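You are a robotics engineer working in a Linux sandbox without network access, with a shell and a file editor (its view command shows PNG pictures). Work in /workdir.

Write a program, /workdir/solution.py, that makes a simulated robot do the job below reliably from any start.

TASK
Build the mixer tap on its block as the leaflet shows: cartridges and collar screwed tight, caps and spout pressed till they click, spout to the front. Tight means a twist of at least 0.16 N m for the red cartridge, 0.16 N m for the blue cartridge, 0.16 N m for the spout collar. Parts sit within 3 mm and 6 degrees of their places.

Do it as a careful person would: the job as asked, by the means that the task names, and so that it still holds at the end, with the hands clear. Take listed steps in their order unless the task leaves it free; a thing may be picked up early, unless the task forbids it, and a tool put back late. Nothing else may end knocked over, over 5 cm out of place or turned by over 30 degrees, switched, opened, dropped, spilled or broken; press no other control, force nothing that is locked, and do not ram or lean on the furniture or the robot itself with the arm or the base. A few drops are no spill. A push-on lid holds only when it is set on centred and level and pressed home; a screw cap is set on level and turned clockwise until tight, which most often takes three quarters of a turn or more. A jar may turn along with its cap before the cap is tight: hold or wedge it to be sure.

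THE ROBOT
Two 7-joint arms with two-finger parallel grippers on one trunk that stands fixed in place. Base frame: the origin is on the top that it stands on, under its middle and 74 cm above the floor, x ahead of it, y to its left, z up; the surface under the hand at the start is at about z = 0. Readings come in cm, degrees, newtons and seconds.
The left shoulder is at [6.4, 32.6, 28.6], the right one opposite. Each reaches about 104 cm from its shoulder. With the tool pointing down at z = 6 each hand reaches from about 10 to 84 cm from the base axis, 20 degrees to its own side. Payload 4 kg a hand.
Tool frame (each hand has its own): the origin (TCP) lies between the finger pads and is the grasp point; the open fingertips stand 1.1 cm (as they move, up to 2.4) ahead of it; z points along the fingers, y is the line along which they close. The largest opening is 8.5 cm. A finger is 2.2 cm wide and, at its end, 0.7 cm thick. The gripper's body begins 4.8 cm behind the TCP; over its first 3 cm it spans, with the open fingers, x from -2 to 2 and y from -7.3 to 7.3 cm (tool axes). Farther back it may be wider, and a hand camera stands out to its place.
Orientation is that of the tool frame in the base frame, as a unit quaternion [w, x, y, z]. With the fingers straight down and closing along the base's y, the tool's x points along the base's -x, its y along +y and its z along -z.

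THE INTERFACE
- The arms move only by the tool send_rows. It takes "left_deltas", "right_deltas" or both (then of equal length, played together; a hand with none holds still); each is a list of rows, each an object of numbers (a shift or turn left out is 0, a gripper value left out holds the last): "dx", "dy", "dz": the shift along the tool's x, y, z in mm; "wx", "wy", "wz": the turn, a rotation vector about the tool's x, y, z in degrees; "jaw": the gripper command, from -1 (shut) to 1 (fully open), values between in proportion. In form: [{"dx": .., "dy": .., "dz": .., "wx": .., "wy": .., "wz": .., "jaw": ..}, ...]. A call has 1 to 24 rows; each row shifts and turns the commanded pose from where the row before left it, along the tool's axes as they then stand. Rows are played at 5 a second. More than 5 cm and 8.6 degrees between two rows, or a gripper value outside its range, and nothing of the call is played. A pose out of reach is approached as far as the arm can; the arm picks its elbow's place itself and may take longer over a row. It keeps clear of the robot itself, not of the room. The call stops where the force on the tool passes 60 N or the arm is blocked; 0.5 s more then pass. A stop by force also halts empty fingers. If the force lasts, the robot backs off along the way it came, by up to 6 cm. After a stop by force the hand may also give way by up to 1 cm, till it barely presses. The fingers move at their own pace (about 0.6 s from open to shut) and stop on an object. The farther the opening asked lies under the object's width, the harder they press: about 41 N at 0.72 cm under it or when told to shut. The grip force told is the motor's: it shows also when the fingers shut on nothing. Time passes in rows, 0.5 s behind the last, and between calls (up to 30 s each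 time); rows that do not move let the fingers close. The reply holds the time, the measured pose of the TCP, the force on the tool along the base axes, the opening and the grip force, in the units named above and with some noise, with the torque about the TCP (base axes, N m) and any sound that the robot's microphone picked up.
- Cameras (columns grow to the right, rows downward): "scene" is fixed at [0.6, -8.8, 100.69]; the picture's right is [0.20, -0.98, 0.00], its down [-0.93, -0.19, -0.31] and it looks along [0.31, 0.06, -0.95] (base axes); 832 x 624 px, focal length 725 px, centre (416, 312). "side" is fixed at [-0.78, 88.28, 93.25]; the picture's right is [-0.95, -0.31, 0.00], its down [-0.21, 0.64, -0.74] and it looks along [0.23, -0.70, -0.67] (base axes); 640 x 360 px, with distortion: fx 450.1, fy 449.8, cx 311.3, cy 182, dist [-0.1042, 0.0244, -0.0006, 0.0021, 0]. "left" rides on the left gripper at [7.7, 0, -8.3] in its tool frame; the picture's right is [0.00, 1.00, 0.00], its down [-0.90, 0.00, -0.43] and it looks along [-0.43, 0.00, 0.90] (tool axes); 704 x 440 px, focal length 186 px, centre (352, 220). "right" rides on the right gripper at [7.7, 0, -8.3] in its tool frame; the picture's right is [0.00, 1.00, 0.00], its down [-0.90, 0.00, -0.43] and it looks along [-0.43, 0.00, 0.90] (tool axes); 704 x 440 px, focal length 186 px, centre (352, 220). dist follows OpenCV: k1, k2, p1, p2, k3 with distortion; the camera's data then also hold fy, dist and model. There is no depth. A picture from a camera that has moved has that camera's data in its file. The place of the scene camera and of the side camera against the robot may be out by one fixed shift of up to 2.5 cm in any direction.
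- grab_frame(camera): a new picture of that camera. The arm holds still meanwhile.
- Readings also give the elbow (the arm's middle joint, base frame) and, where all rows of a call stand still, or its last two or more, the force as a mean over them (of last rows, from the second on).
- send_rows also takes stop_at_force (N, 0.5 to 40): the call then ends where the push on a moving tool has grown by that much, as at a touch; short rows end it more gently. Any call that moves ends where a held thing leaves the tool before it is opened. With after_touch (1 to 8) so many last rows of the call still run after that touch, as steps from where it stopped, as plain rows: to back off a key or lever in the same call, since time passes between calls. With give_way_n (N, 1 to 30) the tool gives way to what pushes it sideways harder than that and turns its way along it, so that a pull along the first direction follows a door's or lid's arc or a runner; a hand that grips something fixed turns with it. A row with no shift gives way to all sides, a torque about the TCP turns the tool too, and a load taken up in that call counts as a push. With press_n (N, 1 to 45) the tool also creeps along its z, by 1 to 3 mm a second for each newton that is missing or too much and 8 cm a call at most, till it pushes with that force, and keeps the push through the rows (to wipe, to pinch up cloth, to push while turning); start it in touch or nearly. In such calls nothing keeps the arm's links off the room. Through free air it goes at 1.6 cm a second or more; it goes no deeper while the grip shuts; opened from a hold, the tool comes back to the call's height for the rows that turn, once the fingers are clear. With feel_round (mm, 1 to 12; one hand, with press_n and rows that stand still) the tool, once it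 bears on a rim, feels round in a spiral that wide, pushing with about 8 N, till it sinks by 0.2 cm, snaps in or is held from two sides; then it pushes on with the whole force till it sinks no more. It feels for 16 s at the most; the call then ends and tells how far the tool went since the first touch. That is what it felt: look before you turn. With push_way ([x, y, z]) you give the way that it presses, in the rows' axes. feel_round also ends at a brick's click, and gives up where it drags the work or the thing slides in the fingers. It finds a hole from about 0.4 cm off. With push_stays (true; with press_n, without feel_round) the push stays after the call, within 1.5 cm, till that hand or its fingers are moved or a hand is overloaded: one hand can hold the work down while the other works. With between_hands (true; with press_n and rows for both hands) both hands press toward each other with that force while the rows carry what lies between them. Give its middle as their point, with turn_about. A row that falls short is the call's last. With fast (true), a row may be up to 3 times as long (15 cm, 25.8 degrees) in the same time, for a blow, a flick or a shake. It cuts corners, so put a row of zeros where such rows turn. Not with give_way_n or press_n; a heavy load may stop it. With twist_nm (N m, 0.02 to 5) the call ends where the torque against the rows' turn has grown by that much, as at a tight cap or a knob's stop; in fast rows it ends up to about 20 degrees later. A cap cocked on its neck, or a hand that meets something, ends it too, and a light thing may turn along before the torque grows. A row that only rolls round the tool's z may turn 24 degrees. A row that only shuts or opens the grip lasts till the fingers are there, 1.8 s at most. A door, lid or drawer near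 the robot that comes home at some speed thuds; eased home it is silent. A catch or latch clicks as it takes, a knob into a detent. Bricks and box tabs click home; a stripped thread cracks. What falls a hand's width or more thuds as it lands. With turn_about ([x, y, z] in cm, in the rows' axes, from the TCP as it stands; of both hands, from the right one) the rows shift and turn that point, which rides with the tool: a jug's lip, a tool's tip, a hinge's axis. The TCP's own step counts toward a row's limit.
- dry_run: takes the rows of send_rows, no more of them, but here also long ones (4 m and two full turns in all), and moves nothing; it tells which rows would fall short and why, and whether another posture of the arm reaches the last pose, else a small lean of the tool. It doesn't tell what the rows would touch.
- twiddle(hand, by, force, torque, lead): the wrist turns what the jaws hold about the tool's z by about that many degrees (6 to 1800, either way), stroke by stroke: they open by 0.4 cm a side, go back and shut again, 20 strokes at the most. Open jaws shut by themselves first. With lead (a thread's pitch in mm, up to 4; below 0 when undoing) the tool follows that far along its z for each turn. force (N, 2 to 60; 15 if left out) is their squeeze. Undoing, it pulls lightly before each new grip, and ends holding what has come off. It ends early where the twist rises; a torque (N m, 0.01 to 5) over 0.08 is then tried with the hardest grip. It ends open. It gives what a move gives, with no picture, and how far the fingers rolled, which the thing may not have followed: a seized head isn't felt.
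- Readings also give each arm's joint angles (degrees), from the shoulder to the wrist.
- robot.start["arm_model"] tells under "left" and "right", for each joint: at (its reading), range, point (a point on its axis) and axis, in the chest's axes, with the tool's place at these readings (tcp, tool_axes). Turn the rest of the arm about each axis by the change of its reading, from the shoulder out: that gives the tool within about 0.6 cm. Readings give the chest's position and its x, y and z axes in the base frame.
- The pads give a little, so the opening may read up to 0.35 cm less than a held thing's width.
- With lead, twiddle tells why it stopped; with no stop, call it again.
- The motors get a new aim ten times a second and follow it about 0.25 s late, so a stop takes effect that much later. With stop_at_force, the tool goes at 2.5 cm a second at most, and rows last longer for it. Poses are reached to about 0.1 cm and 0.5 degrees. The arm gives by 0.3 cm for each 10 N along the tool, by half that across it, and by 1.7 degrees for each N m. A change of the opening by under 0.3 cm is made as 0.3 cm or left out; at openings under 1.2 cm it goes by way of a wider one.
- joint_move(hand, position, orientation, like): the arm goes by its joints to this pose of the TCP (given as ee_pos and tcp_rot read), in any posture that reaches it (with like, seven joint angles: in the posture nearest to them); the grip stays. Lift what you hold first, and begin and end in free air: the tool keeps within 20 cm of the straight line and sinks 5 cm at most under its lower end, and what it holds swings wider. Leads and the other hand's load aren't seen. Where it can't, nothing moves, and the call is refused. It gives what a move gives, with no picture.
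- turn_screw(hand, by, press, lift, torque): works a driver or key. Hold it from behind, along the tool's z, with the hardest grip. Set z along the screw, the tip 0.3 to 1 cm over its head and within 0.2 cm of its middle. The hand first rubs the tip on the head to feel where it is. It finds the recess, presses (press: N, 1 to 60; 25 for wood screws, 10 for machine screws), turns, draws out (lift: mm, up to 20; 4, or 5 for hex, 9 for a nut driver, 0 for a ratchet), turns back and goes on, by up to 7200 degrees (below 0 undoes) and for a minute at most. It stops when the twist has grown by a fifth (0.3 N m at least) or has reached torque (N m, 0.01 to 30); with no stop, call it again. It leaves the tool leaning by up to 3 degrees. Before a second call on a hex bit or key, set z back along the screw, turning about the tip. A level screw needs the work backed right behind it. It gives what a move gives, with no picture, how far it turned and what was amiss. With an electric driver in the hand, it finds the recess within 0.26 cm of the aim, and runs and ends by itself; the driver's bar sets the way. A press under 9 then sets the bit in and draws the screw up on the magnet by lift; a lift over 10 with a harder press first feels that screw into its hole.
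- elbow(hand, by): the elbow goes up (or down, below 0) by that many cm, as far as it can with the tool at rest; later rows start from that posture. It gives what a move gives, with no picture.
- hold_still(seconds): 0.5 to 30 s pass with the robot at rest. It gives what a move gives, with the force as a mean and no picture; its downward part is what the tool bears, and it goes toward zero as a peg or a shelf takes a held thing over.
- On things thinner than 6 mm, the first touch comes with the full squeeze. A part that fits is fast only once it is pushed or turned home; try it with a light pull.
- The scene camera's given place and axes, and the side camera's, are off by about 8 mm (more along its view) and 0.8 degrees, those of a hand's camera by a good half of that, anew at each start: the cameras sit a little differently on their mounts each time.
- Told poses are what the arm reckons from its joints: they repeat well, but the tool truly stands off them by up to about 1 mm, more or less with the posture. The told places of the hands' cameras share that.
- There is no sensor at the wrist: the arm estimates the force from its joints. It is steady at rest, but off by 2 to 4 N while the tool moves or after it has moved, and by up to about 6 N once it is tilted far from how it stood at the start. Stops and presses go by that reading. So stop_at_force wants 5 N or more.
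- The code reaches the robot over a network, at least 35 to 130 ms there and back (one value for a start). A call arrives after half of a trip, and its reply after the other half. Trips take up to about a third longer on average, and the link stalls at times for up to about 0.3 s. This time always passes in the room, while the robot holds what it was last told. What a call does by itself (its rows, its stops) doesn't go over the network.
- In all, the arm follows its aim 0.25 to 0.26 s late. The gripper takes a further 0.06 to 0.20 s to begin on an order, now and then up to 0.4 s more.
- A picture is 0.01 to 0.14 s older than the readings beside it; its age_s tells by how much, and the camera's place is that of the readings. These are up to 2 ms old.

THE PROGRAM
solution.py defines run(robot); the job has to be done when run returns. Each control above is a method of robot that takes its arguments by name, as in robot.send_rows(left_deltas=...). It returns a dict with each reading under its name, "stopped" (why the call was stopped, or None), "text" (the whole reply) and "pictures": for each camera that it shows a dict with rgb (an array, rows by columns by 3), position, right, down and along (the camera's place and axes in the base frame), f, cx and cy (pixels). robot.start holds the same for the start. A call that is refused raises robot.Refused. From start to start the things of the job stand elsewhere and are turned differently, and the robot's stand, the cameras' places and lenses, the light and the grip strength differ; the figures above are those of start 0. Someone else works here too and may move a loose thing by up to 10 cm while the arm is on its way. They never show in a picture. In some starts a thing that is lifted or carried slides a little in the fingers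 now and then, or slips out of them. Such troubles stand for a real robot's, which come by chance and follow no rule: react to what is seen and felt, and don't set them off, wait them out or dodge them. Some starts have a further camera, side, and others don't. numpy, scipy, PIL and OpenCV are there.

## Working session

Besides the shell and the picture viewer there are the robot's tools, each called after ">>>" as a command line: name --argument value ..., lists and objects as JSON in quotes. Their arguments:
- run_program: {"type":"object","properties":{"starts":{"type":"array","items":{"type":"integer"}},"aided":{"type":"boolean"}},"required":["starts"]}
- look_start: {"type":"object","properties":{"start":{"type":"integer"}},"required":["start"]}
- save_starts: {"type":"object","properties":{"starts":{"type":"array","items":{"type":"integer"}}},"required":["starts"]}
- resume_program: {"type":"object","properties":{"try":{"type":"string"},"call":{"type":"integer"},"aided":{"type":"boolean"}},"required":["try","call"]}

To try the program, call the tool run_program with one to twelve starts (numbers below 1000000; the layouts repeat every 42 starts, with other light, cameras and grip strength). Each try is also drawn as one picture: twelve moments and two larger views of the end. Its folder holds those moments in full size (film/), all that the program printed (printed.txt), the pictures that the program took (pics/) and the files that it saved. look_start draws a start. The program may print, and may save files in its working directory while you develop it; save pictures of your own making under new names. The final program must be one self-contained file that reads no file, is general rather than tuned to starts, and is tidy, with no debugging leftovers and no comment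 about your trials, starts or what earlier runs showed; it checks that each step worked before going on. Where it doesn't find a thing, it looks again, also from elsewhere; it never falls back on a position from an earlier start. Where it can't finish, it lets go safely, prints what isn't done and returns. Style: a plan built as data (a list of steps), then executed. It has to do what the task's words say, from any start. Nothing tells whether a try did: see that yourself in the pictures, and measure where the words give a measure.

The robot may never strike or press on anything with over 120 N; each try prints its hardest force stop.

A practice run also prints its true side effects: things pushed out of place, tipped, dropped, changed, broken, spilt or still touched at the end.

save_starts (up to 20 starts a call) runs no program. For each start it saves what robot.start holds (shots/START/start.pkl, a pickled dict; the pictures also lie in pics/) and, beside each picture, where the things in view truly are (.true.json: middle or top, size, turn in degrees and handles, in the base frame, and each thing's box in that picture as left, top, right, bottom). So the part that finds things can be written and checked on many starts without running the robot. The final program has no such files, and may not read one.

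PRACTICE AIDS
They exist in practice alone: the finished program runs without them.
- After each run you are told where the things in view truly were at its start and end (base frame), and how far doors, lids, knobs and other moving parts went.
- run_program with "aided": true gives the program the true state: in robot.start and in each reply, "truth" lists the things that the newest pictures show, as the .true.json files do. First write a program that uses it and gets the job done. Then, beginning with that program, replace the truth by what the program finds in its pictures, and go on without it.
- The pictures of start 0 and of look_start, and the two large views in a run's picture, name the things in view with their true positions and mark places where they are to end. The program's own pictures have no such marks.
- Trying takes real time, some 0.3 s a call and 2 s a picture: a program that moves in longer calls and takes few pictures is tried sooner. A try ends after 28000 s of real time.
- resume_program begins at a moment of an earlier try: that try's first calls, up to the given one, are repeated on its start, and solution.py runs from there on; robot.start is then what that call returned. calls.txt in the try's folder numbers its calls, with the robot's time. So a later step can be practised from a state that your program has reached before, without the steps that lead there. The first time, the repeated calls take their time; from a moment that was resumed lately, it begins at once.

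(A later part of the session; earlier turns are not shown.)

```bash
cd /workdir; ls; wc -l src/*.py dev/*.py; cat src/a_geom.py src/b_vision.py
```

```text
dev
pics
runs
shots
solution.py
src
start0
   97 src/a_geom.py
  307 src/b_vision.py
  134 src/c_station.py
   57 src/d_parts.py
  116 src/e_arm.py
   64 src/f_room.py
  157 src/g_bench.py
   46 dev/aid.py
   99 dev/arm0.py
   56 dev/base.py
   21 dev/exp.py
   13 dev/f1.py
   15 dev/fake.py
   19 dev/g1.py
   16 dev/g2.py
    7 dev/g3.py
    9 dev/geo.py
   30 dev/k0.py
   30 dev/k1.py
   44 dev/lib0.py
   27 dev/logger.py
   26 dev/ortho.py
   17 dev/p1.py
   15 dev/s1.py
   19 dev/sheet.py
   26 dev/t1.py
   19 dev/t2.py
    8 dev/t3.py
   17 dev/t4.py
   24 dev/t5.py
   19 dev/truths.py
    6 dev/v.py
    6 dev/w.py
   41 dev/wall0.py
   14 dev/x.py
 1621 total
"""Builds the mixer tap on its block, step by step as the leaflet shows.

Lengths are in cm and angles in degrees, in the robot's base frame unless a name says otherwise.
"""
import itertools
from dataclasses import dataclass, field, replace

import cv2
import numpy as np
from scipy import ndimage
from scipy.optimize import least_squares
from scipy.spatial.transform import Rotation

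cv2.setNumThreads(1)

# ----------------------------------------------------------------------------------------------
# Geometry
# ----------------------------------------------------------------------------------------------

X, Y, UP = np.eye(3)
DOWN = np.diag([-1.0, 1.0, -1.0])


def unit(v):
    v = np.asarray(v, float)
    return v / np.maximum(np.linalg.norm(v, axis=-1, keepdims=True), 1e-9)


def norm(v):
    return np.linalg.norm(v, axis=-1)


def wrap(angle, period=360.0):
    return (angle + period / 2) % period - period / 2


def turn(axis, angle):
    return cv2.Rodrigues(unit(axis) * np.radians(angle))[0]


def heading(angle):
    return np.array([np.cos(np.radians(angle)), np.sin(np.radians(angle)), 0.0])


def bearing(v):
    return np.degrees(np.arctan2(v[1], v[0]))


def angle_between(a, b):
    return np.degrees(np.arccos(np.clip(unit(a) @ unit(b), -1, 1)))


def swing(a, b):
    """The shortest rotation that takes direction a to direction b."""
    axis = np.cross(unit(a), unit(b))
    if norm(axis) < 1e-9:
        return np.eye(3) if np.dot(a, b) > 0 else turn(np.cross(a, [0.6, 0.48, 0.64]), 180)
    return turn(axis, angle_between(a, b))


def tool_axes(yaw, pitch=0.0):
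    """A tool that points down with level jaws; a positive pitch raises the side with the camera."""
    return turn(UP, yaw) @ DOWN @ turn(Y, pitch)


def at_height(p, z):
    return np.array([p[0], p[1], z], float)


@dataclass
class Pose:
    p: np.ndarray
    R: np.ndarray

    def __call__(self, points):
        return np.asarray(points, float) @ self.R.T + self.p

    def __matmul__(self, other):
        return Pose(self(other.p), self.R @ other.R)

    def inverse(self):
        return Pose(-self.R.T @ self.p, self.R.T)

    def shifted(self, by):
        return Pose(self.p + by, self.R)

    @property
    def axis(self):
        return self.R[:, 2]


class Trouble(Exception):
    """A move or a step did not go as it should."""


class NoWay(Trouble):
    """A move was not begun, as it would not have been safe."""


# ----------------------------------------------------------------------------------------------
# Pictures, and the outlines that shapes make in them
# ----------------------------------------------------------------------------------------------

def sample(image, uv):
    """Interpolated image values at the pixel positions uv[..., 2]; zero outside the image."""
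    flat = np.asarray(uv, np.float32).reshape(-1, 2)
    count = len(flat)
    flat = np.pad(flat, ((0, -count % 512 or 512 * (count == 0)), (0, 0))).reshape(-1, 512, 2)
    values = cv2.remap(image, flat, None, cv2.INTER_LINEAR, borderMode=cv2.BORDER_CONSTANT, borderValue=0)
    return values.reshape(-1, *image.shape[2:])[:count].reshape(np.shape(uv)[:-1] + image.shape[2:])


class View:
    """One picture with its camera. A hand camera's view also knows its tool and where the fingers are."""

    def __init__(self, picture, tool=None, opening=None, mount=None):
        self.rgb = np.asarray(picture["rgb"], np.uint8)[..., :3]
        axes = np.column_stack([picture[k] for k in ("right", "down", "along")]).astype(float)
        self.told = Pose(np.array(picture["position"], float), Rotation.from_matrix(axes).as_matrix())
        self.focal = np.array([picture["f"], picture.get("fy", picture["f"])], float)
        self.centre = np.array([picture["cx"], picture["cy"]], float) - 0.5
        self.dist = picture.get("dist")
        self.tool, self.opening = tool, opening
        self.remount(mount)
        self.free = np.ones(self.rgb.shape[:2], np.uint8)
        self.free[:2] = self.free[-2:] = self.free[:, :2] = self.free[:, -2:] = 0
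        if tool is not None:
            for corners in hand_boxes(opening):
                self.hide(tool(corners), 2 if mount else 8)
        self._edges = None

    def remount(self, mount):
        self.pose = self.told @ mount if mount else self.told
        self.eye = self.pose.p

    def hide(self, points, margin=1):
        """Marks the convex hull of the points as covering whatever lies behind it."""
        hull = cv2.convexHull(np.clip(self.project(points), -2000, 3000).round().astype(np.int32))
        cv2.fillConvexPoly(self.free, hull, 0)
        cv2.polylines(self.free, [hull], True, 0, 2 * margin - 1)

    def project(self, points):
        local = (np.asarray(points, float) - self.eye) @ self.pose.R
        ab = local[..., :2] / np.maximum(local[..., 2:], 1e-2)
        if self.dist is not None:
            k1, k2, p1, p2, k3 = self.dist
            a, b = np.clip(ab[..., 0], -1.3, 1.3), np.clip(ab[..., 1], -1.3, 1.3)
            r = a * a + b * b
            s = 1 + r * (k1 + r * (k2 + r * k3))
            ab = np.stack([a * s + 2 * p1 * a * b + p2 * (r + 2 * a * a), b * s + 2 * p2 * a * b + p1 * (r + 2 * b * b)], -1)
        return ab * self.focal + self.centre

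    def sees(self, points):
        return sample(self.free, self.project(points)) > 0

    def tone(self):
        """Log colour, so that contrast does not depend on the brightness."""
        return np.log(self.rgb.astype(np.float32) + 14)

    def colour(self, points):
        return sample(self.rgb, self.project(points)).astype(float)

    @property
    def edges(self):
        """Per pixel: the edge's doubled direction as cosine and sine, near 1 on the crest of any clear edge,
        and the same scaled by the contrast."""
        if self._edges is None:
            tone = cv2.GaussianBlur(self.tone(), (0, 0), 0.7)
            gx, gy = (cv2.Scharr(tone, cv2.CV_32F, *order, scale=1 / 32) for order in ((1, 0), (0, 1)))
            xx, yy, xy = (cv2.transform(a * b, np.ones((1, 3)) / 3) for a, b in ((gx, gx), (gy, gy), (gx, gy)))
            power = xx + yy
            floor = 5 * np.median(power[::4, ::4]) + 0.012 ** 2
            crest = cv2.dilate(power, np.ones((3, 3), np.uint8)) + floor
            self._edges = np.dstack([(xx - yy) / crest, 2 * xy / crest, xx - yy, 2 * xy])
        return self._edges


@dataclass
class Tube:
    """A round piece of a shape, along the z axis of its frame. Its rims name the ends that show as edges."""
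    radius: float
    low: float
    high: float
    bore: float = 0.0
    rims: str = "low high"
    frame: Pose = field(default_factory=lambda: offset(0))

    def outline(self, eyes, spacing):
        """Points and tangents of the rims and of the two side lines, for each eye."""
        points, tangents = [], []
        for end in self.rims.split():
            for r in filter(None, (self.radius, self.bore)):
                a = np.linspace(0, 2 * np.pi, max(8, int(2 * np.pi * r / spacing)), endpoint=False)
                ring = np.stack([r * np.cos(a), r * np.sin(a), np.full_like(a, getattr(self, end))], -1)
                points.append(np.broadcast_to(ring, (len(eyes), *ring.shape)))
                tangents.append(np.broadcast_to(np.stack([-np.sin(a), np.cos(a), 0 * a], -1), points[-1].shape))
        local = self.frame.inverse()(eyes)
        spread = np.arccos(np.clip(self.radius / np.maximum(norm(local[:, :2]), 1e-6), 0, 1))
        count = max(1, int((self.high - self.low) / spacing))
        z = self.low + (np.arange(count) + 0.5) / count * (self.high - self.low)
        for side in (-1, 1):
            a = (np.arctan2(local[:, 1], local[:, 0]) + side * spread)[:, None]
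            points.append(np.stack(np.broadcast_arrays(self.radius * np.cos(a), self.radius * np.sin(a), z), -1))
            tangents.append(np.broadcast_to(UP, points[-1].shape))
        return self.frame(np.concatenate(points, 1)), np.concatenate(tangents, 1) @ self.frame.R.T

    def blocks(self, points, eyes, skin=0.02):
        """Whether the sight lines from the points to the eyes pass through the tube."""
        back = self.frame.inverse()
        p = back(points)
        d = back(eyes) - p
        dz = np.where(np.abs(d[..., 2]) < 1e-6, 1e-6, d[..., 2])
        ta, tb = (self.low + skin - p[..., 2]) / dz, (self.high - skin - p[..., 2]) / dz
        t0, t1 = np.maximum(np.minimum(ta, tb), 0), np.minimum(np.maximum(ta, tb), 1)
        a = d[..., 0] ** 2 + d[..., 1] ** 2 + 1e-9
        b = p[..., 0] * d[..., 0] + p[..., 1] * d[..., 1]
        c = p[..., 0] ** 2 + p[..., 1] ** 2
        nearest, first, last = (c + t * (2 * b + a * t) for t in (np.minimum(np.maximum(-b / a, t0), t1), t0, t1))
        hit = (t1 > t0) & (nearest < (self.radius - skin) ** 2)
        return hit & (np.maximum(first, last) > (self.bore + skin) ** 2) if self.bore else hit

    def distance(self, points):
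        p = (points - self.frame.p) @ self.frame.R
        return outside(norm(p[..., :2]) - self.radius, np.maximum(self.low - p[..., 2], p[..., 2] - self.high))


@dataclass
class Slab:
    """A box whose top face gives its outline."""
    half: tuple
    low: float
    high: float
    frame: Pose = field(default_factory=lambda: offset(0))

    def outline(self, eyes, spacing):
        points, tangents = [], []
        for k, side in itertools.product((0, 1), (-1, 1)):
            along = np.arange(0.3 - self.half[k], self.half[k] - 0.29, 3 * spacing)
            line = np.outer(along, np.eye(3)[k]) + side * self.half[1 - k] * np.eye(3)[1 - k]
            facing = side * self.frame.inverse()(eyes)[:, 1 - k] > self.half[1 - k]
            points.append(line + np.where(facing, self.low, self.high)[:, None, None] * UP)
            tangents.append(np.broadcast_to(np.eye(3)[k], points[-1].shape))
        return self.frame(np.concatenate(points, 1)), np.concatenate(tangents, 1) @ self.frame.R.T

    def blocks(self, points, eyes, skin=0.03):
        back = self.frame.inverse()
        p = back(points)
        d = back(eyes) - p
        d = np.where(np.abs(d) < 1e-6, 1e-6, d)
        ta = (np.array([-self.half[0], -self.half[1], self.low]) + skin - p) / d
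        tb = (np.array([self.half[0], self.half[1], self.high]) - skin - p) / d
        return (np.minimum(np.maximum(ta, tb).min(-1), 1) > np.maximum(np.minimum(ta, tb).max(-1), 0)) & (self.high > self.low)

    def distance(self, points):
        x, y, z = np.moveaxis((points - self.frame.p) @ self.frame.R, -1, 0)
        return outside(outside(np.abs(x) - self.half[0], np.abs(y) - self.half[1]), np.maximum(self.low - z, z - self.high))


def outside(a, b):
    """The signed distance from a solid, given those from two of its bounds that meet squarely."""
    return np.hypot(np.maximum(a, 0), np.maximum(b, 0)) + np.minimum(np.maximum(a, b), 0)


def offset(x, y=0.0, z=0.0):
    return Pose(np.array([x, y, z], float), np.eye(3))


def rod(a, b, radius, rims=""):
    way = np.subtract(b, a)
    return Tube(radius, 0.0, norm(way), 0.0, rims, Pose(np.array(a, float), swing(UP, way)))


def placed(pieces, pose):
    return [replace(piece, frame=pose @ piece.frame) for piece in pieces]


def outlines(pieces, view, places, turns, spacing=0.2, screens=()):
    """The outline of a shape for many poses at once: its points in space, the image normals, and which are seen."""
    eyes = np.einsum("hi,hij->hj", view.eye - places, turns)
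    points, tangents = (np.concatenate(x, 1) for x in zip(*(piece.outline(eyes, spacing) for piece in pieces)))
    seen = np.ones(points.shape[:2], bool)
    for piece in pieces:
        seen &= ~piece.blocks(points, eyes[:, None])
    points, tangents = points @ turns.transpose(0, 2, 1) + places[:, None], tangents @ turns.transpose(0, 2, 1)
    for piece in screens:
        seen &= ~piece.blocks(points, view.eye)
    uv = view.project(points)
    step = (view.project(points + 0.01 * tangents) - uv) * 100
    weight = seen * norm(step) * norm(points - view.eye) / view.focal[0]
    return points, uv, unit(step[..., ::-1] * [1, -1]), np.minimum(weight, 1.0)


def doubled(normals):
    return np.stack([normals[..., 0] ** 2 - normals[..., 1] ** 2, 2 * normals[..., 0] * normals[..., 1]], -1)


def outline(pieces, pose, view, spacing=0.15, screens=()):
    """The seen outline of a shape in one pose."""
    points, uv, normals, weight = (a[0] for a in outlines(pieces, view, pose.p[None], pose.R[None], spacing, screens))
    keep = (weight > 0.05) & (sample(view.free, uv) > 0)
    return points[keep], uv[keep], normals[keep], weight[keep]


def agreement(pieces, pose, views, screens=(), spacing=0.15):
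    """How well the outline lies on edges of the pictures, from about 0 to 1."""
    total = count = 0.0
    for view in views:
        _, uv, normals, weight = outline(pieces, pose, view, spacing, screens)
        total += weight @ (sample(view.edges, uv)[:, :2] * doubled(normals)).sum(-1)
        count += weight.sum()
    return total / (count + 3.0)


def edge_offsets(view, uv, normals, reach):
    """For each outline point: how far along its normal the best edge lies, in pixels, and how clear that is."""
    steps = np.arange(-reach - 0.5, reach + 0.6, 0.5)
    found = sample(view.edges, uv[:, None] + steps[:, None] * normals[:, None])
    clear, power = ((found[..., k:k + 2] * doubled(normals)[:, None]).sum(-1) for k in (0, 2))
    power = np.sqrt(np.maximum(power, 0))
    crest = (power[:, 1:-1] >= power[:, :-2]) & (power[:, 1:-1] > power[:, 2:])
    merit = crest * np.maximum(clear[:, 1:-1], 0) * np.sqrt(power[:, 1:-1]) * np.exp(-(steps[1:-1] / reach) ** 2)
    i, k = np.arange(len(uv)), merit.argmax(1) + 1
    before, at, after = power[i, k - 1], power[i, k], power[i, k + 1]
    shift = 0.25 * (after - before) / np.maximum(2 * at - before - after, 1e-6)
    return steps[k] + np.clip(shift, -0.25, 0.25), np.where(merit[i, k - 1] > 0, np.clip(clear[i, k], 0, 1), 0)


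def motion_rows(view, points, uv, normals, pivot):
    """Pixels moved along the normals for each cm of shift and each radian of turn about the pivot."""
    slope = np.stack([((view.project(points + 0.01 * e) - uv) * normals).sum(-1) * 100 for e in np.eye(3)], -1)
    return np.hstack([slope, np.cross(points - pivot, slope)])


def refine(pieces, pose, views, freedom, screens=(), reaches=(2.5, 2, 1.5, 1.5, 1, 1), spacing=0.15):
    """Moves a shape onto the nearest edges. The freedom tells how far it may plausibly shift (cm) and turn (degrees)
    along the base's axes, or lists such ways as rows."""
    ways = np.array(freedom, float)
    ways = (np.diag(ways) if ways.ndim == 1 else ways) * [1, 1, 1, *[np.pi / 180] * 3]
    gone = np.zeros(len(ways))
    for reach in reaches:
        rows, offsets, weights = [], [], []
        for view in views:
            points, uv, normals, weight = outline(pieces, pose, view, spacing, screens)
            gap, clear = edge_offsets(view, uv, normals, reach)
            rows.append(motion_rows(view, points, uv, normals, pose.p) @ ways.T)
            offsets.append(gap)
            weights.append(weight * clear)
        A, b, weight = np.vstack(rows), np.concatenate(offsets), np.concatenate(weights)
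        step = np.zeros(len(ways))
        for softness in (reach, 0.5 * reach, 0.4 * reach):
            w = weight / (1 + ((b - A @ step) / softness) ** 2)
            step = np.linalg.solve((A.T * w) @ A + np.eye(len(ways)), (A.T * w) @ b - gone)
        gone += step
        move = step @ ways
        pose = Pose(pose.p + move[:3], cv2.Rodrigues(move[3:])[0] @ pose.R)
    return pose


def scan(pieces, views, places, turns, shifts, screens=(), spacing=0.2):
    """The agreement for every pose (place and turn) moved by every shift."""
    total, count = np.zeros((len(turns), len(shifts))), np.full((len(turns), 1), 3.0)
    for view in views:
        _, uv, normals, weight = outlines(pieces, view, places, turns, spacing, screens)
        weight = weight * (sample(view.free, uv) > 0)
        if not weight.any():
            continue
        middle = places.mean(0)
        moves = view.project(middle + shifts) - view.project(middle)
        pad = np.minimum(np.ceil(np.abs(moves).max(0)), 200).astype(int) + 1
        low = np.floor(uv[weight > 0].min(0)).astype(int)
        size = np.ceil(uv[weight > 0].max(0)).astype(int) - low + 2
        shift = np.float32([[1, 0, pad[0] - low[0]], [0, 1, pad[1] - low[1]]])
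        patch = cv2.warpAffine(view.edges[..., :2] * view.free[..., None], shift, tuple(size + 2 * pad), flags=cv2.INTER_NEAREST)
        for h in np.flatnonzero(weight.any(1)):
            keep = weight[h] > 0
            cells = np.round(uv[h, keep] - low).astype(int)
            stencil = np.zeros((size[1], size[0], 2), np.float32)
            np.add.at(stencil, (cells[:, 1], cells[:, 0]), doubled(normals[h, keep]) * weight[h, keep, None])
            total[h] += sample(cv2.matchTemplate(patch, stencil, cv2.TM_CCORR), moves + pad)
        count += weight.sum(1, keepdims=True)
    return total / count


def grid(reach, step):
    a = np.arange(-reach, reach + step / 2, step)
    points = np.stack(np.broadcast_arrays(a[:, None], a, 0.0), -1).reshape(-1, 3)
    return points[norm(points) <= reach + 1e-6]


def tip_reach(opening):
    """How far the fingertips stand ahead of the TCP; the fingers swing on links."""
    return np.sqrt(5.75 ** 2 - (opening / 2 - 0.57) ** 2) - 3.3


def hand_boxes(opening):
    """Corners of convex pieces that cover the fingers and the palm, in the tool's frame."""
    half, tip = opening / 2, tip_reach(opening) - 0.3
    pieces = [list(itertools.product((-2.0, 2.0), (-3.8, 3.8), (-4.8, -8.0))), list(itertools.product((-3.6, 3.6), (-2.0, 2.0), (-6.0, -8.0)))]
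    for side in (-1, 1):
        pieces.append(list(itertools.product((-1.1, 1.1), (side * half, side * (half + 0.65)), (tip, tip - 3.5))))
        pieces.append(list(itertools.product((-0.75, 0.75), (side * half, side * (half + 1.4)), (tip - 0.6, tip - 4.5))))
        pieces.append(list(itertools.product((-1.95, 1.95), (side * (half + 0.1), side * (half + 3.2)), (tip - 4.2, tip - 5.5)))
                      + list(itertools.product((-1.95, 1.95), (side * 0.6, side * (half / 2 + 5.2)), (-7.5,))))
    return [np.array(piece) for piece in pieces]
```

```bash
cd /workdir; cat src/c_station.py src/d_parts.py
```

```text
# ----------------------------------------------------------------------------------------------
# The station: mats, block, leaflet and wall
# ----------------------------------------------------------------------------------------------

MAT = Slab((14.45, 9.45), 0.0, 1.0)
PLATE = Slab((16.0, 6.5), 0.0, 1.6)
SOCKETS = {"red": np.array([-9.0, 0, 7.2]), "spout": np.array([0.0, 0, 6.6]), "blue": np.array([9.0, 0, 7.2])}
RINGS = {name: Tube(1.6, 3.8 - rim[2], 0.0, 1.35 if name == "spout" else 1.1, "high") for name, rim in SOCKETS.items()}
BODY = [PLATE, Slab((11.6, 2.6), 1.6, 3.6), *(replace(RINGS[name], frame=offset(*rim)) for name, rim in SOCKETS.items())]
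LABELS = [Slab((1.85, 1.08), 1.6, 1.6, offset(x, -4.6)) for x in (-9, 9)]
CELL = 0.5
MAP_X, MAP_Y = np.arange(-15, 100, CELL), np.arange(-95, 95, CELL)
MAP = np.stack(np.broadcast_arrays(MAP_X[:, None], MAP_Y, 0.0), -1)


def level(place, yaw):
    return Pose(at_height(place, 0), turn(UP, yaw))


def from_above(view, z):
    """The picture's log colour laid out on the level plane at height z, and where it is known."""
    uv = view.project(MAP + z * UP)
    return sample(cv2.GaussianBlur(view.tone(), (0, 0), 0.8), uv), sample(view.free, uv) > 0


def brightening(views, z, spread):
    """The direction in which the plane gets brighter, as strong as the views agree on a sharp step."""
    total = np.zeros((*MAP.shape[:2], 2), np.float32)
    for view in views:
        tone, known = from_above(view, z)
        slope = np.dstack(np.gradient(tone.mean(-1))) * cv2.erode(known.astype(np.uint8), np.ones((3, 3)))[..., None]
        size = norm(slope)[..., None]
        slope = slope * size / (size ** 2 + 0.06 ** 2)
        total += cv2.GaussianBlur(slope, (0, 0), spread * (1 if view.tool else 2) / CELL)
    return total


def rectangle_scores(field, half, yaws):
    """For each yaw and map cell: how well a dark rectangle on a brighter ground fits there."""
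    reach = int(norm(half) / CELL) + 2
    scores = []
    for yaw in yaws:
        R = turn(UP, yaw)[:2, :2]
        stencil = np.zeros((2 * reach + 1, 2 * reach + 1, 2), np.float32)
        for k, side in itertools.product((0, 1), (-1, 1)):
            along = np.arange(1 - half[k], half[k] - 1, CELL)
            cells = np.round((np.outer(along, R[:, k]) + side * half[1 - k] * R[:, 1 - k]) / CELL).astype(int) + reach
            np.add.at(stencil, (cells[:, 0], cells[:, 1]), side * R[:, 1 - k] / len(along) / 4)
        scores.append(sum(cv2.filter2D(field[..., k], -1, stencil[..., k], borderType=cv2.BORDER_CONSTANT) for k in (0, 1)))
    return np.array(scores)


def find_mats(views):
    """The two mats lie parallel, to the left and right of the block."""
    yaws = np.arange(-64, 65, 2)
    best = (0, None)
    for yaw, score in zip(yaws, rectangle_scores(brightening(views, MAT.high, 0.7), MAT.half, yaws)):
        cells = np.argwhere(score == cv2.dilate(score, np.ones((15, 15))))
        cells = cells[np.argsort(-score[tuple(cells.T)])[:8]]
        for a, b in itertools.permutations(map(tuple, cells), 2):
            ahead, aside, _ = (MAP[a] - MAP[b]) @ turn(UP, yaw)
            merit = np.sqrt(max(score[a], 0) * max(score[b], 0))
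            if abs(ahead) < 12 and 42 < aside < 80 and merit > best[0]:
                best = merit, [level(MAP[a], yaw), level(MAP[b], yaw)]
    return best


def label_score(block, views):
    """How clearly the red and the blue label show where this pose of the block has them."""
    patch = np.array([[x, y, 0] for x in (-1.2, 0, 1.2) for y in (-0.5, 0.5)])
    total = 0.0
    for view in views:
        for side in (-1, 1):
            points = block(patch + [9 * side, -4.6, PLATE.high])
            r, _, b = np.log(view.colour(points) + 14).T
            total += np.mean(np.clip(side * (b - r), -0.5, 0.5) * view.sees(points))
    return total


def find_block(views, mats):
    yaws = np.arange(0, 180, 3)
    scores = rectangle_scores(brightening(views, PLATE.high, 0.7), PLATE.half, yaws)
    for mat in mats:
        scores[:, (np.abs(mat.inverse()(MAP)[..., :2]) < np.add(MAT.half, 4)).all(-1)] = -1
    scores[:, norm(MAP - (mats[0].p + mats[1].p) / 2) > 32] = -1
    k, *cell = np.unravel_index(scores.argmax(), scores.shape)
    ways = [level(MAP[tuple(cell)], yaws[k] + half) for half in (0, 180)]
    return scores.max(), max(ways, key=lambda block: label_score(block, views))


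def seek_block(views, near, reach, spread):
    """The block's pose near a guess, by its sockets, labels and edges."""
    pieces = [PLATE, *BODY[2:], *LABELS]
    turns = np.array([near.R @ turn(UP, yaw) for yaw in np.arange(-spread, spread + 1, 2)])
    shifts = grid(reach, 0.2)
    scores = scan(pieces, views, np.tile(near.p, (len(turns), 1)), turns, shifts, spacing=0.3)
    k, cell = np.unravel_index(scores.argmax(), scores.shape)
    return refine(pieces, Pose(near.p + shifts[cell], turns[k]), views, (1, 1, 0, 0, 0, 3), reaches=(4, 3, 2, 1.5), spacing=0.25)


def sight_socket(view, name, rim, reach):
    """The pixel at which a socket's middle shows, and how clearly."""
    if not view.sees(rim + 1.7 * np.array([X, Y, -X, -Y])).all():
        return None, 0.0
    shifts = grid(reach, 0.06)
    scores = scan([RINGS[name]], [view], rim[None], np.eye(3)[None], shifts, spacing=0.12)[0]
    ring = refine([RINGS[name]], offset(*rim + shifts[scores.argmax()]), [view], (1, 1, 0.3, 0, 0, 0), spacing=0.1)
    return view.project(ring.p), agreement([RINGS[name]], ring, [view])


def calibrate(views, block):
    """How a hand's camera truly sits on its mount, and where the block stands, from the sockets in several views."""
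    def unpack(x):
        return Pose(x[:3], cv2.Rodrigues(np.radians(x[3:6]))[0]), level(x[6:8], x[8])

    def misses(x):
        mount, block = unpack(x)
        for view in views:
            view.remount(mount)
        return np.concatenate([view.project(block(SOCKETS[name])) - uv for view, name, uv in sightings] + [0.5 * x[:6]])

    x = np.array([0, 0, 0, 0, 0, 0, *block.p[:2], bearing(block.R[:, 0])])
    for reach in (1.6, 0.4):
        found = [(view, name, *sight_socket(view, name, unpack(x)[1](rim), reach)) for view in views for name, rim in SOCKETS.items()]
        sightings = [(view, name, uv) for view, name, uv, clear in found if clear > 0.25]
        if len(sightings) < 7:
            raise Trouble("the sockets do not show clearly")
        x = least_squares(misses, x, loss="cauchy", f_scale=reach).x
        spread = np.median(np.abs(misses(x)[:-6]))
    if spread > 0.8:
        raise Trouble("the views of the sockets do not agree")
    return unpack(x)


# ----------------------------------------------------------------------------------------------
# The parts. Each shape stands on the origin of its frame.
# ----------------------------------------------------------------------------------------------

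@dataclass
class Kind:
    name: str
    pieces: list
    height: float
    width: float          # where the fingers hold it
    band: tuple           # the heights between which they hold it


def spout_pieces(stem=10.8, bend=5.2, radius=0.8):
    arch = [[bend - bend * np.cos(a), 0, stem + bend * np.sin(a)] for a in np.linspace(0, np.pi, 11)]
    return [Tube(radius, 0, stem, 0, ""), *(rod(a, b, radius) for a, b in zip(arch, arch[1:])),
            Tube(radius, 9.4, stem, 0, "", offset(2 * bend)), Tube(1.05, 7.9, 9.4, 0, "low high", offset(2 * bend))]


def handle_pieces():
    ways = [heading(a) for a in range(0, 360, 90)]
    return [Tube(1.05, 0, 1.8, 0.4), *(rod(1.05 * way + 0.9 * UP, 2.2 * way + 0.9 * UP, 0.35) for way in ways),
            *(rod(2.2 * way + 0.9 * UP, 2.7 * way + 0.9 * UP, 0.47, "low high") for way in ways)]


CARTRIDGE = [Tube(0.93, 0, 0.85), Tube(1.55, 0.85, 2.3), Tube(1.25, 2.3, 2.95), Tube(0.35, 2.95, 5.9)]
KINDS = {kind.name: kind for kind in (
    Kind("inlet filter", [Tube(0.95, 0, 1.2)], 1.2, 1.9, (0.45, 1.2)),
    Kind("valve seal", [Tube(0.95, 0, 1.0, 0.38)], 1.0, 1.9, (0.35, 1.0)),
    Kind("red cartridge", CARTRIDGE, 5.9, 3.1, (1.1, 2.3)),
    Kind("blue cartridge", CARTRIDGE, 5.9, 3.1, (1.1, 2.3)),
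    Kind("chrome shroud", [Tube(2.05, 0, 5.1), Tube(0.5, 5.1, 5.6, 0, "high")], 5.6, 4.1, (2.6, 5.1)),
    Kind("cross handle", handle_pieces(), 1.8, 5.6, (0.2, 1.4)),
    Kind("red index cap", [Tube(1.05, 0, 1.1)], 1.3, 2.1, (0.3, 1.1)),
    Kind("blue index cap", [Tube(1.05, 0, 1.1)], 1.3, 2.1, (0.3, 1.1)),
    Kind("spout seal", [Tube(1.2, 0, 1.0, 0.55)], 1.0, 2.4, (0.35, 1.0)),
    Kind("spout bush", [Tube(1.2, 0, 1.6, 0.95)], 1.6, 2.4, (0.7, 1.6)),
    Kind("spout collar", [Tube(2.1, 0, 1.9, 0.95)], 1.9, 4.2, (0.4, 1.9)),
    Kind("spout", spout_pieces(), 16.8, 1.6, (12.0, 16.8)),
)}


@dataclass(eq=False)
class Part:
    kind: Kind
    pose: Pose
    held: bool = False

    @property
    def pieces(self):
        return placed(self.kind.pieces, self.pose)

    @property
    def middle(self):
        return self.pose(self.kind.height / 2 * UP)
```

```bash
cd /workdir; cat src/e_arm.py src/f_room.py
```

```text
# ----------------------------------------------------------------------------------------------
# The arms
# ----------------------------------------------------------------------------------------------

WIDEST = 8.5


class Link:
    """The robot, with its newest readings."""

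    def __init__(self, robot):
        self.robot, self.readings = robot, robot.start

    def call(self, control, **arguments):
        try:
            reply = getattr(self.robot, control)(**arguments)
        except self.robot.Refused as refusal:
            raise Trouble(f"{control} was refused: {refusal}")
        if "left_ee_pos" in reply:
            self.readings = reply
        return reply


class Arm:
    UPPER, FORE, HAND = 42.07, 31.44, 30.95
    LIMITS = np.array([170, 120, 170, 141.5, 170, 113, 168])

    def __init__(self, link, side):
        self.link, self.side = link, side
        model = link.readings["arm_model"][side]
        self.shoulder = at_height(model["point"][0], 0) + link.readings["chest position"]
        sign = np.sign(model["axis"][0][2])
        self.signs = np.array([sign, 1, -sign, 1, -sign, 1, -sign])
        self.aim = self.pose
        self.mount = self.block = self.load = self.hold = None

    def read(self, name):
        return np.array(self.link.readings[f"{self.side}_{name}"], float)

    @property
    def pose(self):
        return Pose(self.read("ee_pos"), Rotation.from_quat(np.roll(self.read("tcp_rot"), -1)).as_matrix())

    @property
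    def opening(self):
        return float(self.read("opening"))

    @property
    def angles(self):
        return self.read("joint angles") * self.signs

    def posture(self, pose):
        """The joint angles that reach a pose with the elbow on top; None if it is out of reach."""
        wrist = pose.p - self.HAND * pose.axis - self.shoulder
        bend = (wrist @ wrist - self.UPPER ** 2 - self.FORE ** 2) / (2 * self.UPPER * self.FORE)
        if abs(bend) > 0.93 or norm(wrist[:2]) < 9:
            return None
        elbow = np.arccos(bend)
        lean = np.arctan2(norm(wrist[:2]), wrist[2]) - np.arctan2(self.FORE * np.sin(elbow), self.UPPER + self.FORE * bend)
        hand = (turn(UP, bearing(wrist)) @ turn(Y, np.degrees(lean + elbow))).T @ pose.R @ turn(UP, 180)
        angles = np.array([bearing(wrist), np.degrees(lean), 0.0, np.degrees(elbow), bearing(hand[:, 2]),
                           angle_between(hand[:, 2], UP), bearing([-hand[2, 0], hand[2, 1]])])
        return angles if (np.abs(angles) < self.LIMITS).all() and angles[5] > 8 else None

    def skeleton(self, angles):
        """The elbow, the wrist and the tool's pose for these joint angles."""
        frames = list(itertools.accumulate((turn((UP, Y)[k % 2], a) for k, a in enumerate(angles)), np.matmul))
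        elbow = self.shoulder + self.UPPER * frames[1][:, 2]
        wrist = elbow + self.FORE * frames[3][:, 2]
        return elbow, wrist, Pose(wrist + self.HAND * frames[6][:, 2], frames[6] @ turn(UP, 180))

    def finish(self, reply, goal):
        self.aim = self.pose if reply["stopped"] or goal is None else goal
        return reply

    def swing_to(self, goal, angles=None):
        """Goes by the joints, to end near these angles or else with the elbow on top."""
        angles = self.posture(goal) if angles is None else angles
        reply = self.link.call("joint_move", hand=self.side, position=goal.p.tolist(),
                               orientation=np.roll(Rotation.from_matrix(goal.R).as_quat(), 1).tolist(),
                               like=(angles * self.signs).tolist())
        return self.finish(reply, goal)

    def rows(self, poses):
        rows = []
        for a, b in zip([self.aim, *poses], poses):
            step = a.inverse() @ b
            values = (*(10 * step.p), *np.degrees(cv2.Rodrigues(step.R)[0].ravel()))
            rows.append(dict(zip(("dx", "dy", "dz", "wx", "wy", "wz"), map(float, values))))
        return rows

    def line(self, goal, step=4.5):
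        spin = cv2.Rodrigues(goal.R @ self.aim.R.T)[0]
        count = int(max(1, np.ceil(norm(goal.p - self.aim.p) / step), np.ceil(np.degrees(norm(spin.ravel())) / 8.2)))
        return [Pose(self.aim.p + (goal.p - self.aim.p) * t, cv2.Rodrigues(spin * t)[0] @ self.aim.R)
                for t in np.arange(1, count + 1) / count]

    def send(self, rows, goal, **options):
        for k in range(0, len(rows), 24):
            reply = self.link.call("send_rows", **{f"{self.side}_deltas": rows[k:k + 24]}, **options)
            if reply["stopped"]:
                break
        return self.finish(reply, goal)

    def glide(self, goal, step=4.5, **options):
        """Goes in a straight line."""
        return self.send(self.rows(self.line(goal, step)), goal, **options)

    def jaws(self, opening):
        return self.send([{"jaw": float(np.clip(2 * opening / WIDEST - 1, -1, 1))}], self.aim)

    def look(self):
        picture = self.link.call("grab_frame", camera=self.side)["pictures"][self.side]
        return View(picture, self.pose, self.opening, self.mount)


# ----------------------------------------------------------------------------------------------
# Keeping clear
# ----------------------------------------------------------------------------------------------

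def hand_balls(opening):
    """Balls (x, y, z, radius) that make up the hand and the wrist, in the tool's frame. All but the fingers'
    balls are a little larger than life."""
    half, tip = opening / 2, tip_reach(opening)
    balls = [(0, 0, -10, 4.4), (-4, 0, -11, 2.2), (5.5, 0, -11, 2.4), (8.5, 0, -10, 2.6)]
    balls += [(0, 0, z, 4.6) for z in (-14, -18, -22, -26, -31)]
    for side in (-1, 1):
        balls += [(x, side * (half + 0.37), tip - 0.37 - 0.7 * k, 0.37) for x in (-0.73, 0, 0.73) for k in range(4)]
        for x in (-1, 1):
            balls += [(1.05 * x, side * (half + y), tip - 0.05, 0.05) for y in (0.05, 0.7)]
            balls += [(0.6 * x, side * (half + 0.9), tip - z, 0.6) for z in (1.8, 3.0)]
            balls += [(x, side * (half + 1.2), tip - 4.7, 1.1), (0.5 * x, side * (half + 2.3), tip - 5.6, 1.3)]
        balls += [(0, side * (half / 2 + 3.3), -7, 2.3), (5.6, side * 2.6, -14.5, 2.6)]
    return np.array(balls, float)


def load_balls(pieces):
    return np.array([(*piece.frame(z * UP), piece.radius) for piece in pieces
                     for z in np.linspace(piece.low, piece.high, 2 + int((piece.high - piece.low) / 2))])


def carried(balls, pose):
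    return np.column_stack([pose(balls[:, :3]), balls[:, 3]])


def arm_balls(arm, angles, hand):
    elbow, wrist, tool = arm.skeleton(angles)
    limbs = np.vstack([np.linspace(arm.shoulder, elbow, 8)[3:], np.linspace(elbow, wrist, 7)[1:]])
    return np.vstack([carried(hand, tool), np.column_stack([limbs, np.full(len(limbs), 5.5)])])


def arm_pieces(arm):
    elbow, wrist, tool = arm.skeleton(arm.angles)
    return [rod(arm.shoulder, elbow, 6.5), rod(elbow, wrist, 6.5), rod(wrist - 5 * tool.axis, tool(2 * UP), 7.3), rod(tool([5, 0, -11]), tool([11, 0, -11]), 5)]


def gaps(balls, solids):
    """The gap to each solid, for each set of balls in balls[..., ball, 4]."""
    return np.array([(solid.distance(balls[..., :3]) - balls[..., 3]).min(-1) for solid in solids])


def sweep(arm, start, end, hand):
    """The arm's balls at every few degrees of a move by the joints."""
    return np.array([arm_balls(arm, angles, hand) for angles in np.linspace(start, end, 2 + int(np.abs(end - start).max() / 6))])


def middle_of(mats):
    """The station's frame: between the mats, with x toward the leaflet and the wall."""
    return Pose((mats[0].p + mats[1].p) / 2, turn(UP, np.mean([bearing(mat.R[:, 0]) for mat in mats])))


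def fixtures(mats, block, arms):
    """Table, leaflet, wall and its ledge, the block, the mats, the arms' columns and the robot's mast."""
    leaflet = Slab((16.0, 27.0), -6.0, 0.0, Pose(17 * X, turn(Y, -57)) @ offset(16))
    room = [Slab((200, 200), -10.0, 0.0), leaflet, Slab((20, 200), 0.0, 200.0, offset(57)), Slab((20, 200), 66.0, 120.0, offset(34))]
    columns = [Tube(radius, low, high, frame=offset(*arm.shoulder[:2])) for arm in arms for radius, low, high in ((5, 0, 20), (7.5, 20, 34))]
    mast = [Tube(6.0, 0.0, 12.0), Slab((10.5, 3.5), 9.0, 14.0, offset(-1)), rod((0, 0, 12), (-20, 0, 97), 3.0)]
    return [*placed(room, middle_of(mats)), *placed(BODY, block), *(replace(MAT, frame=mat) for mat in mats), *columns, *mast]
```

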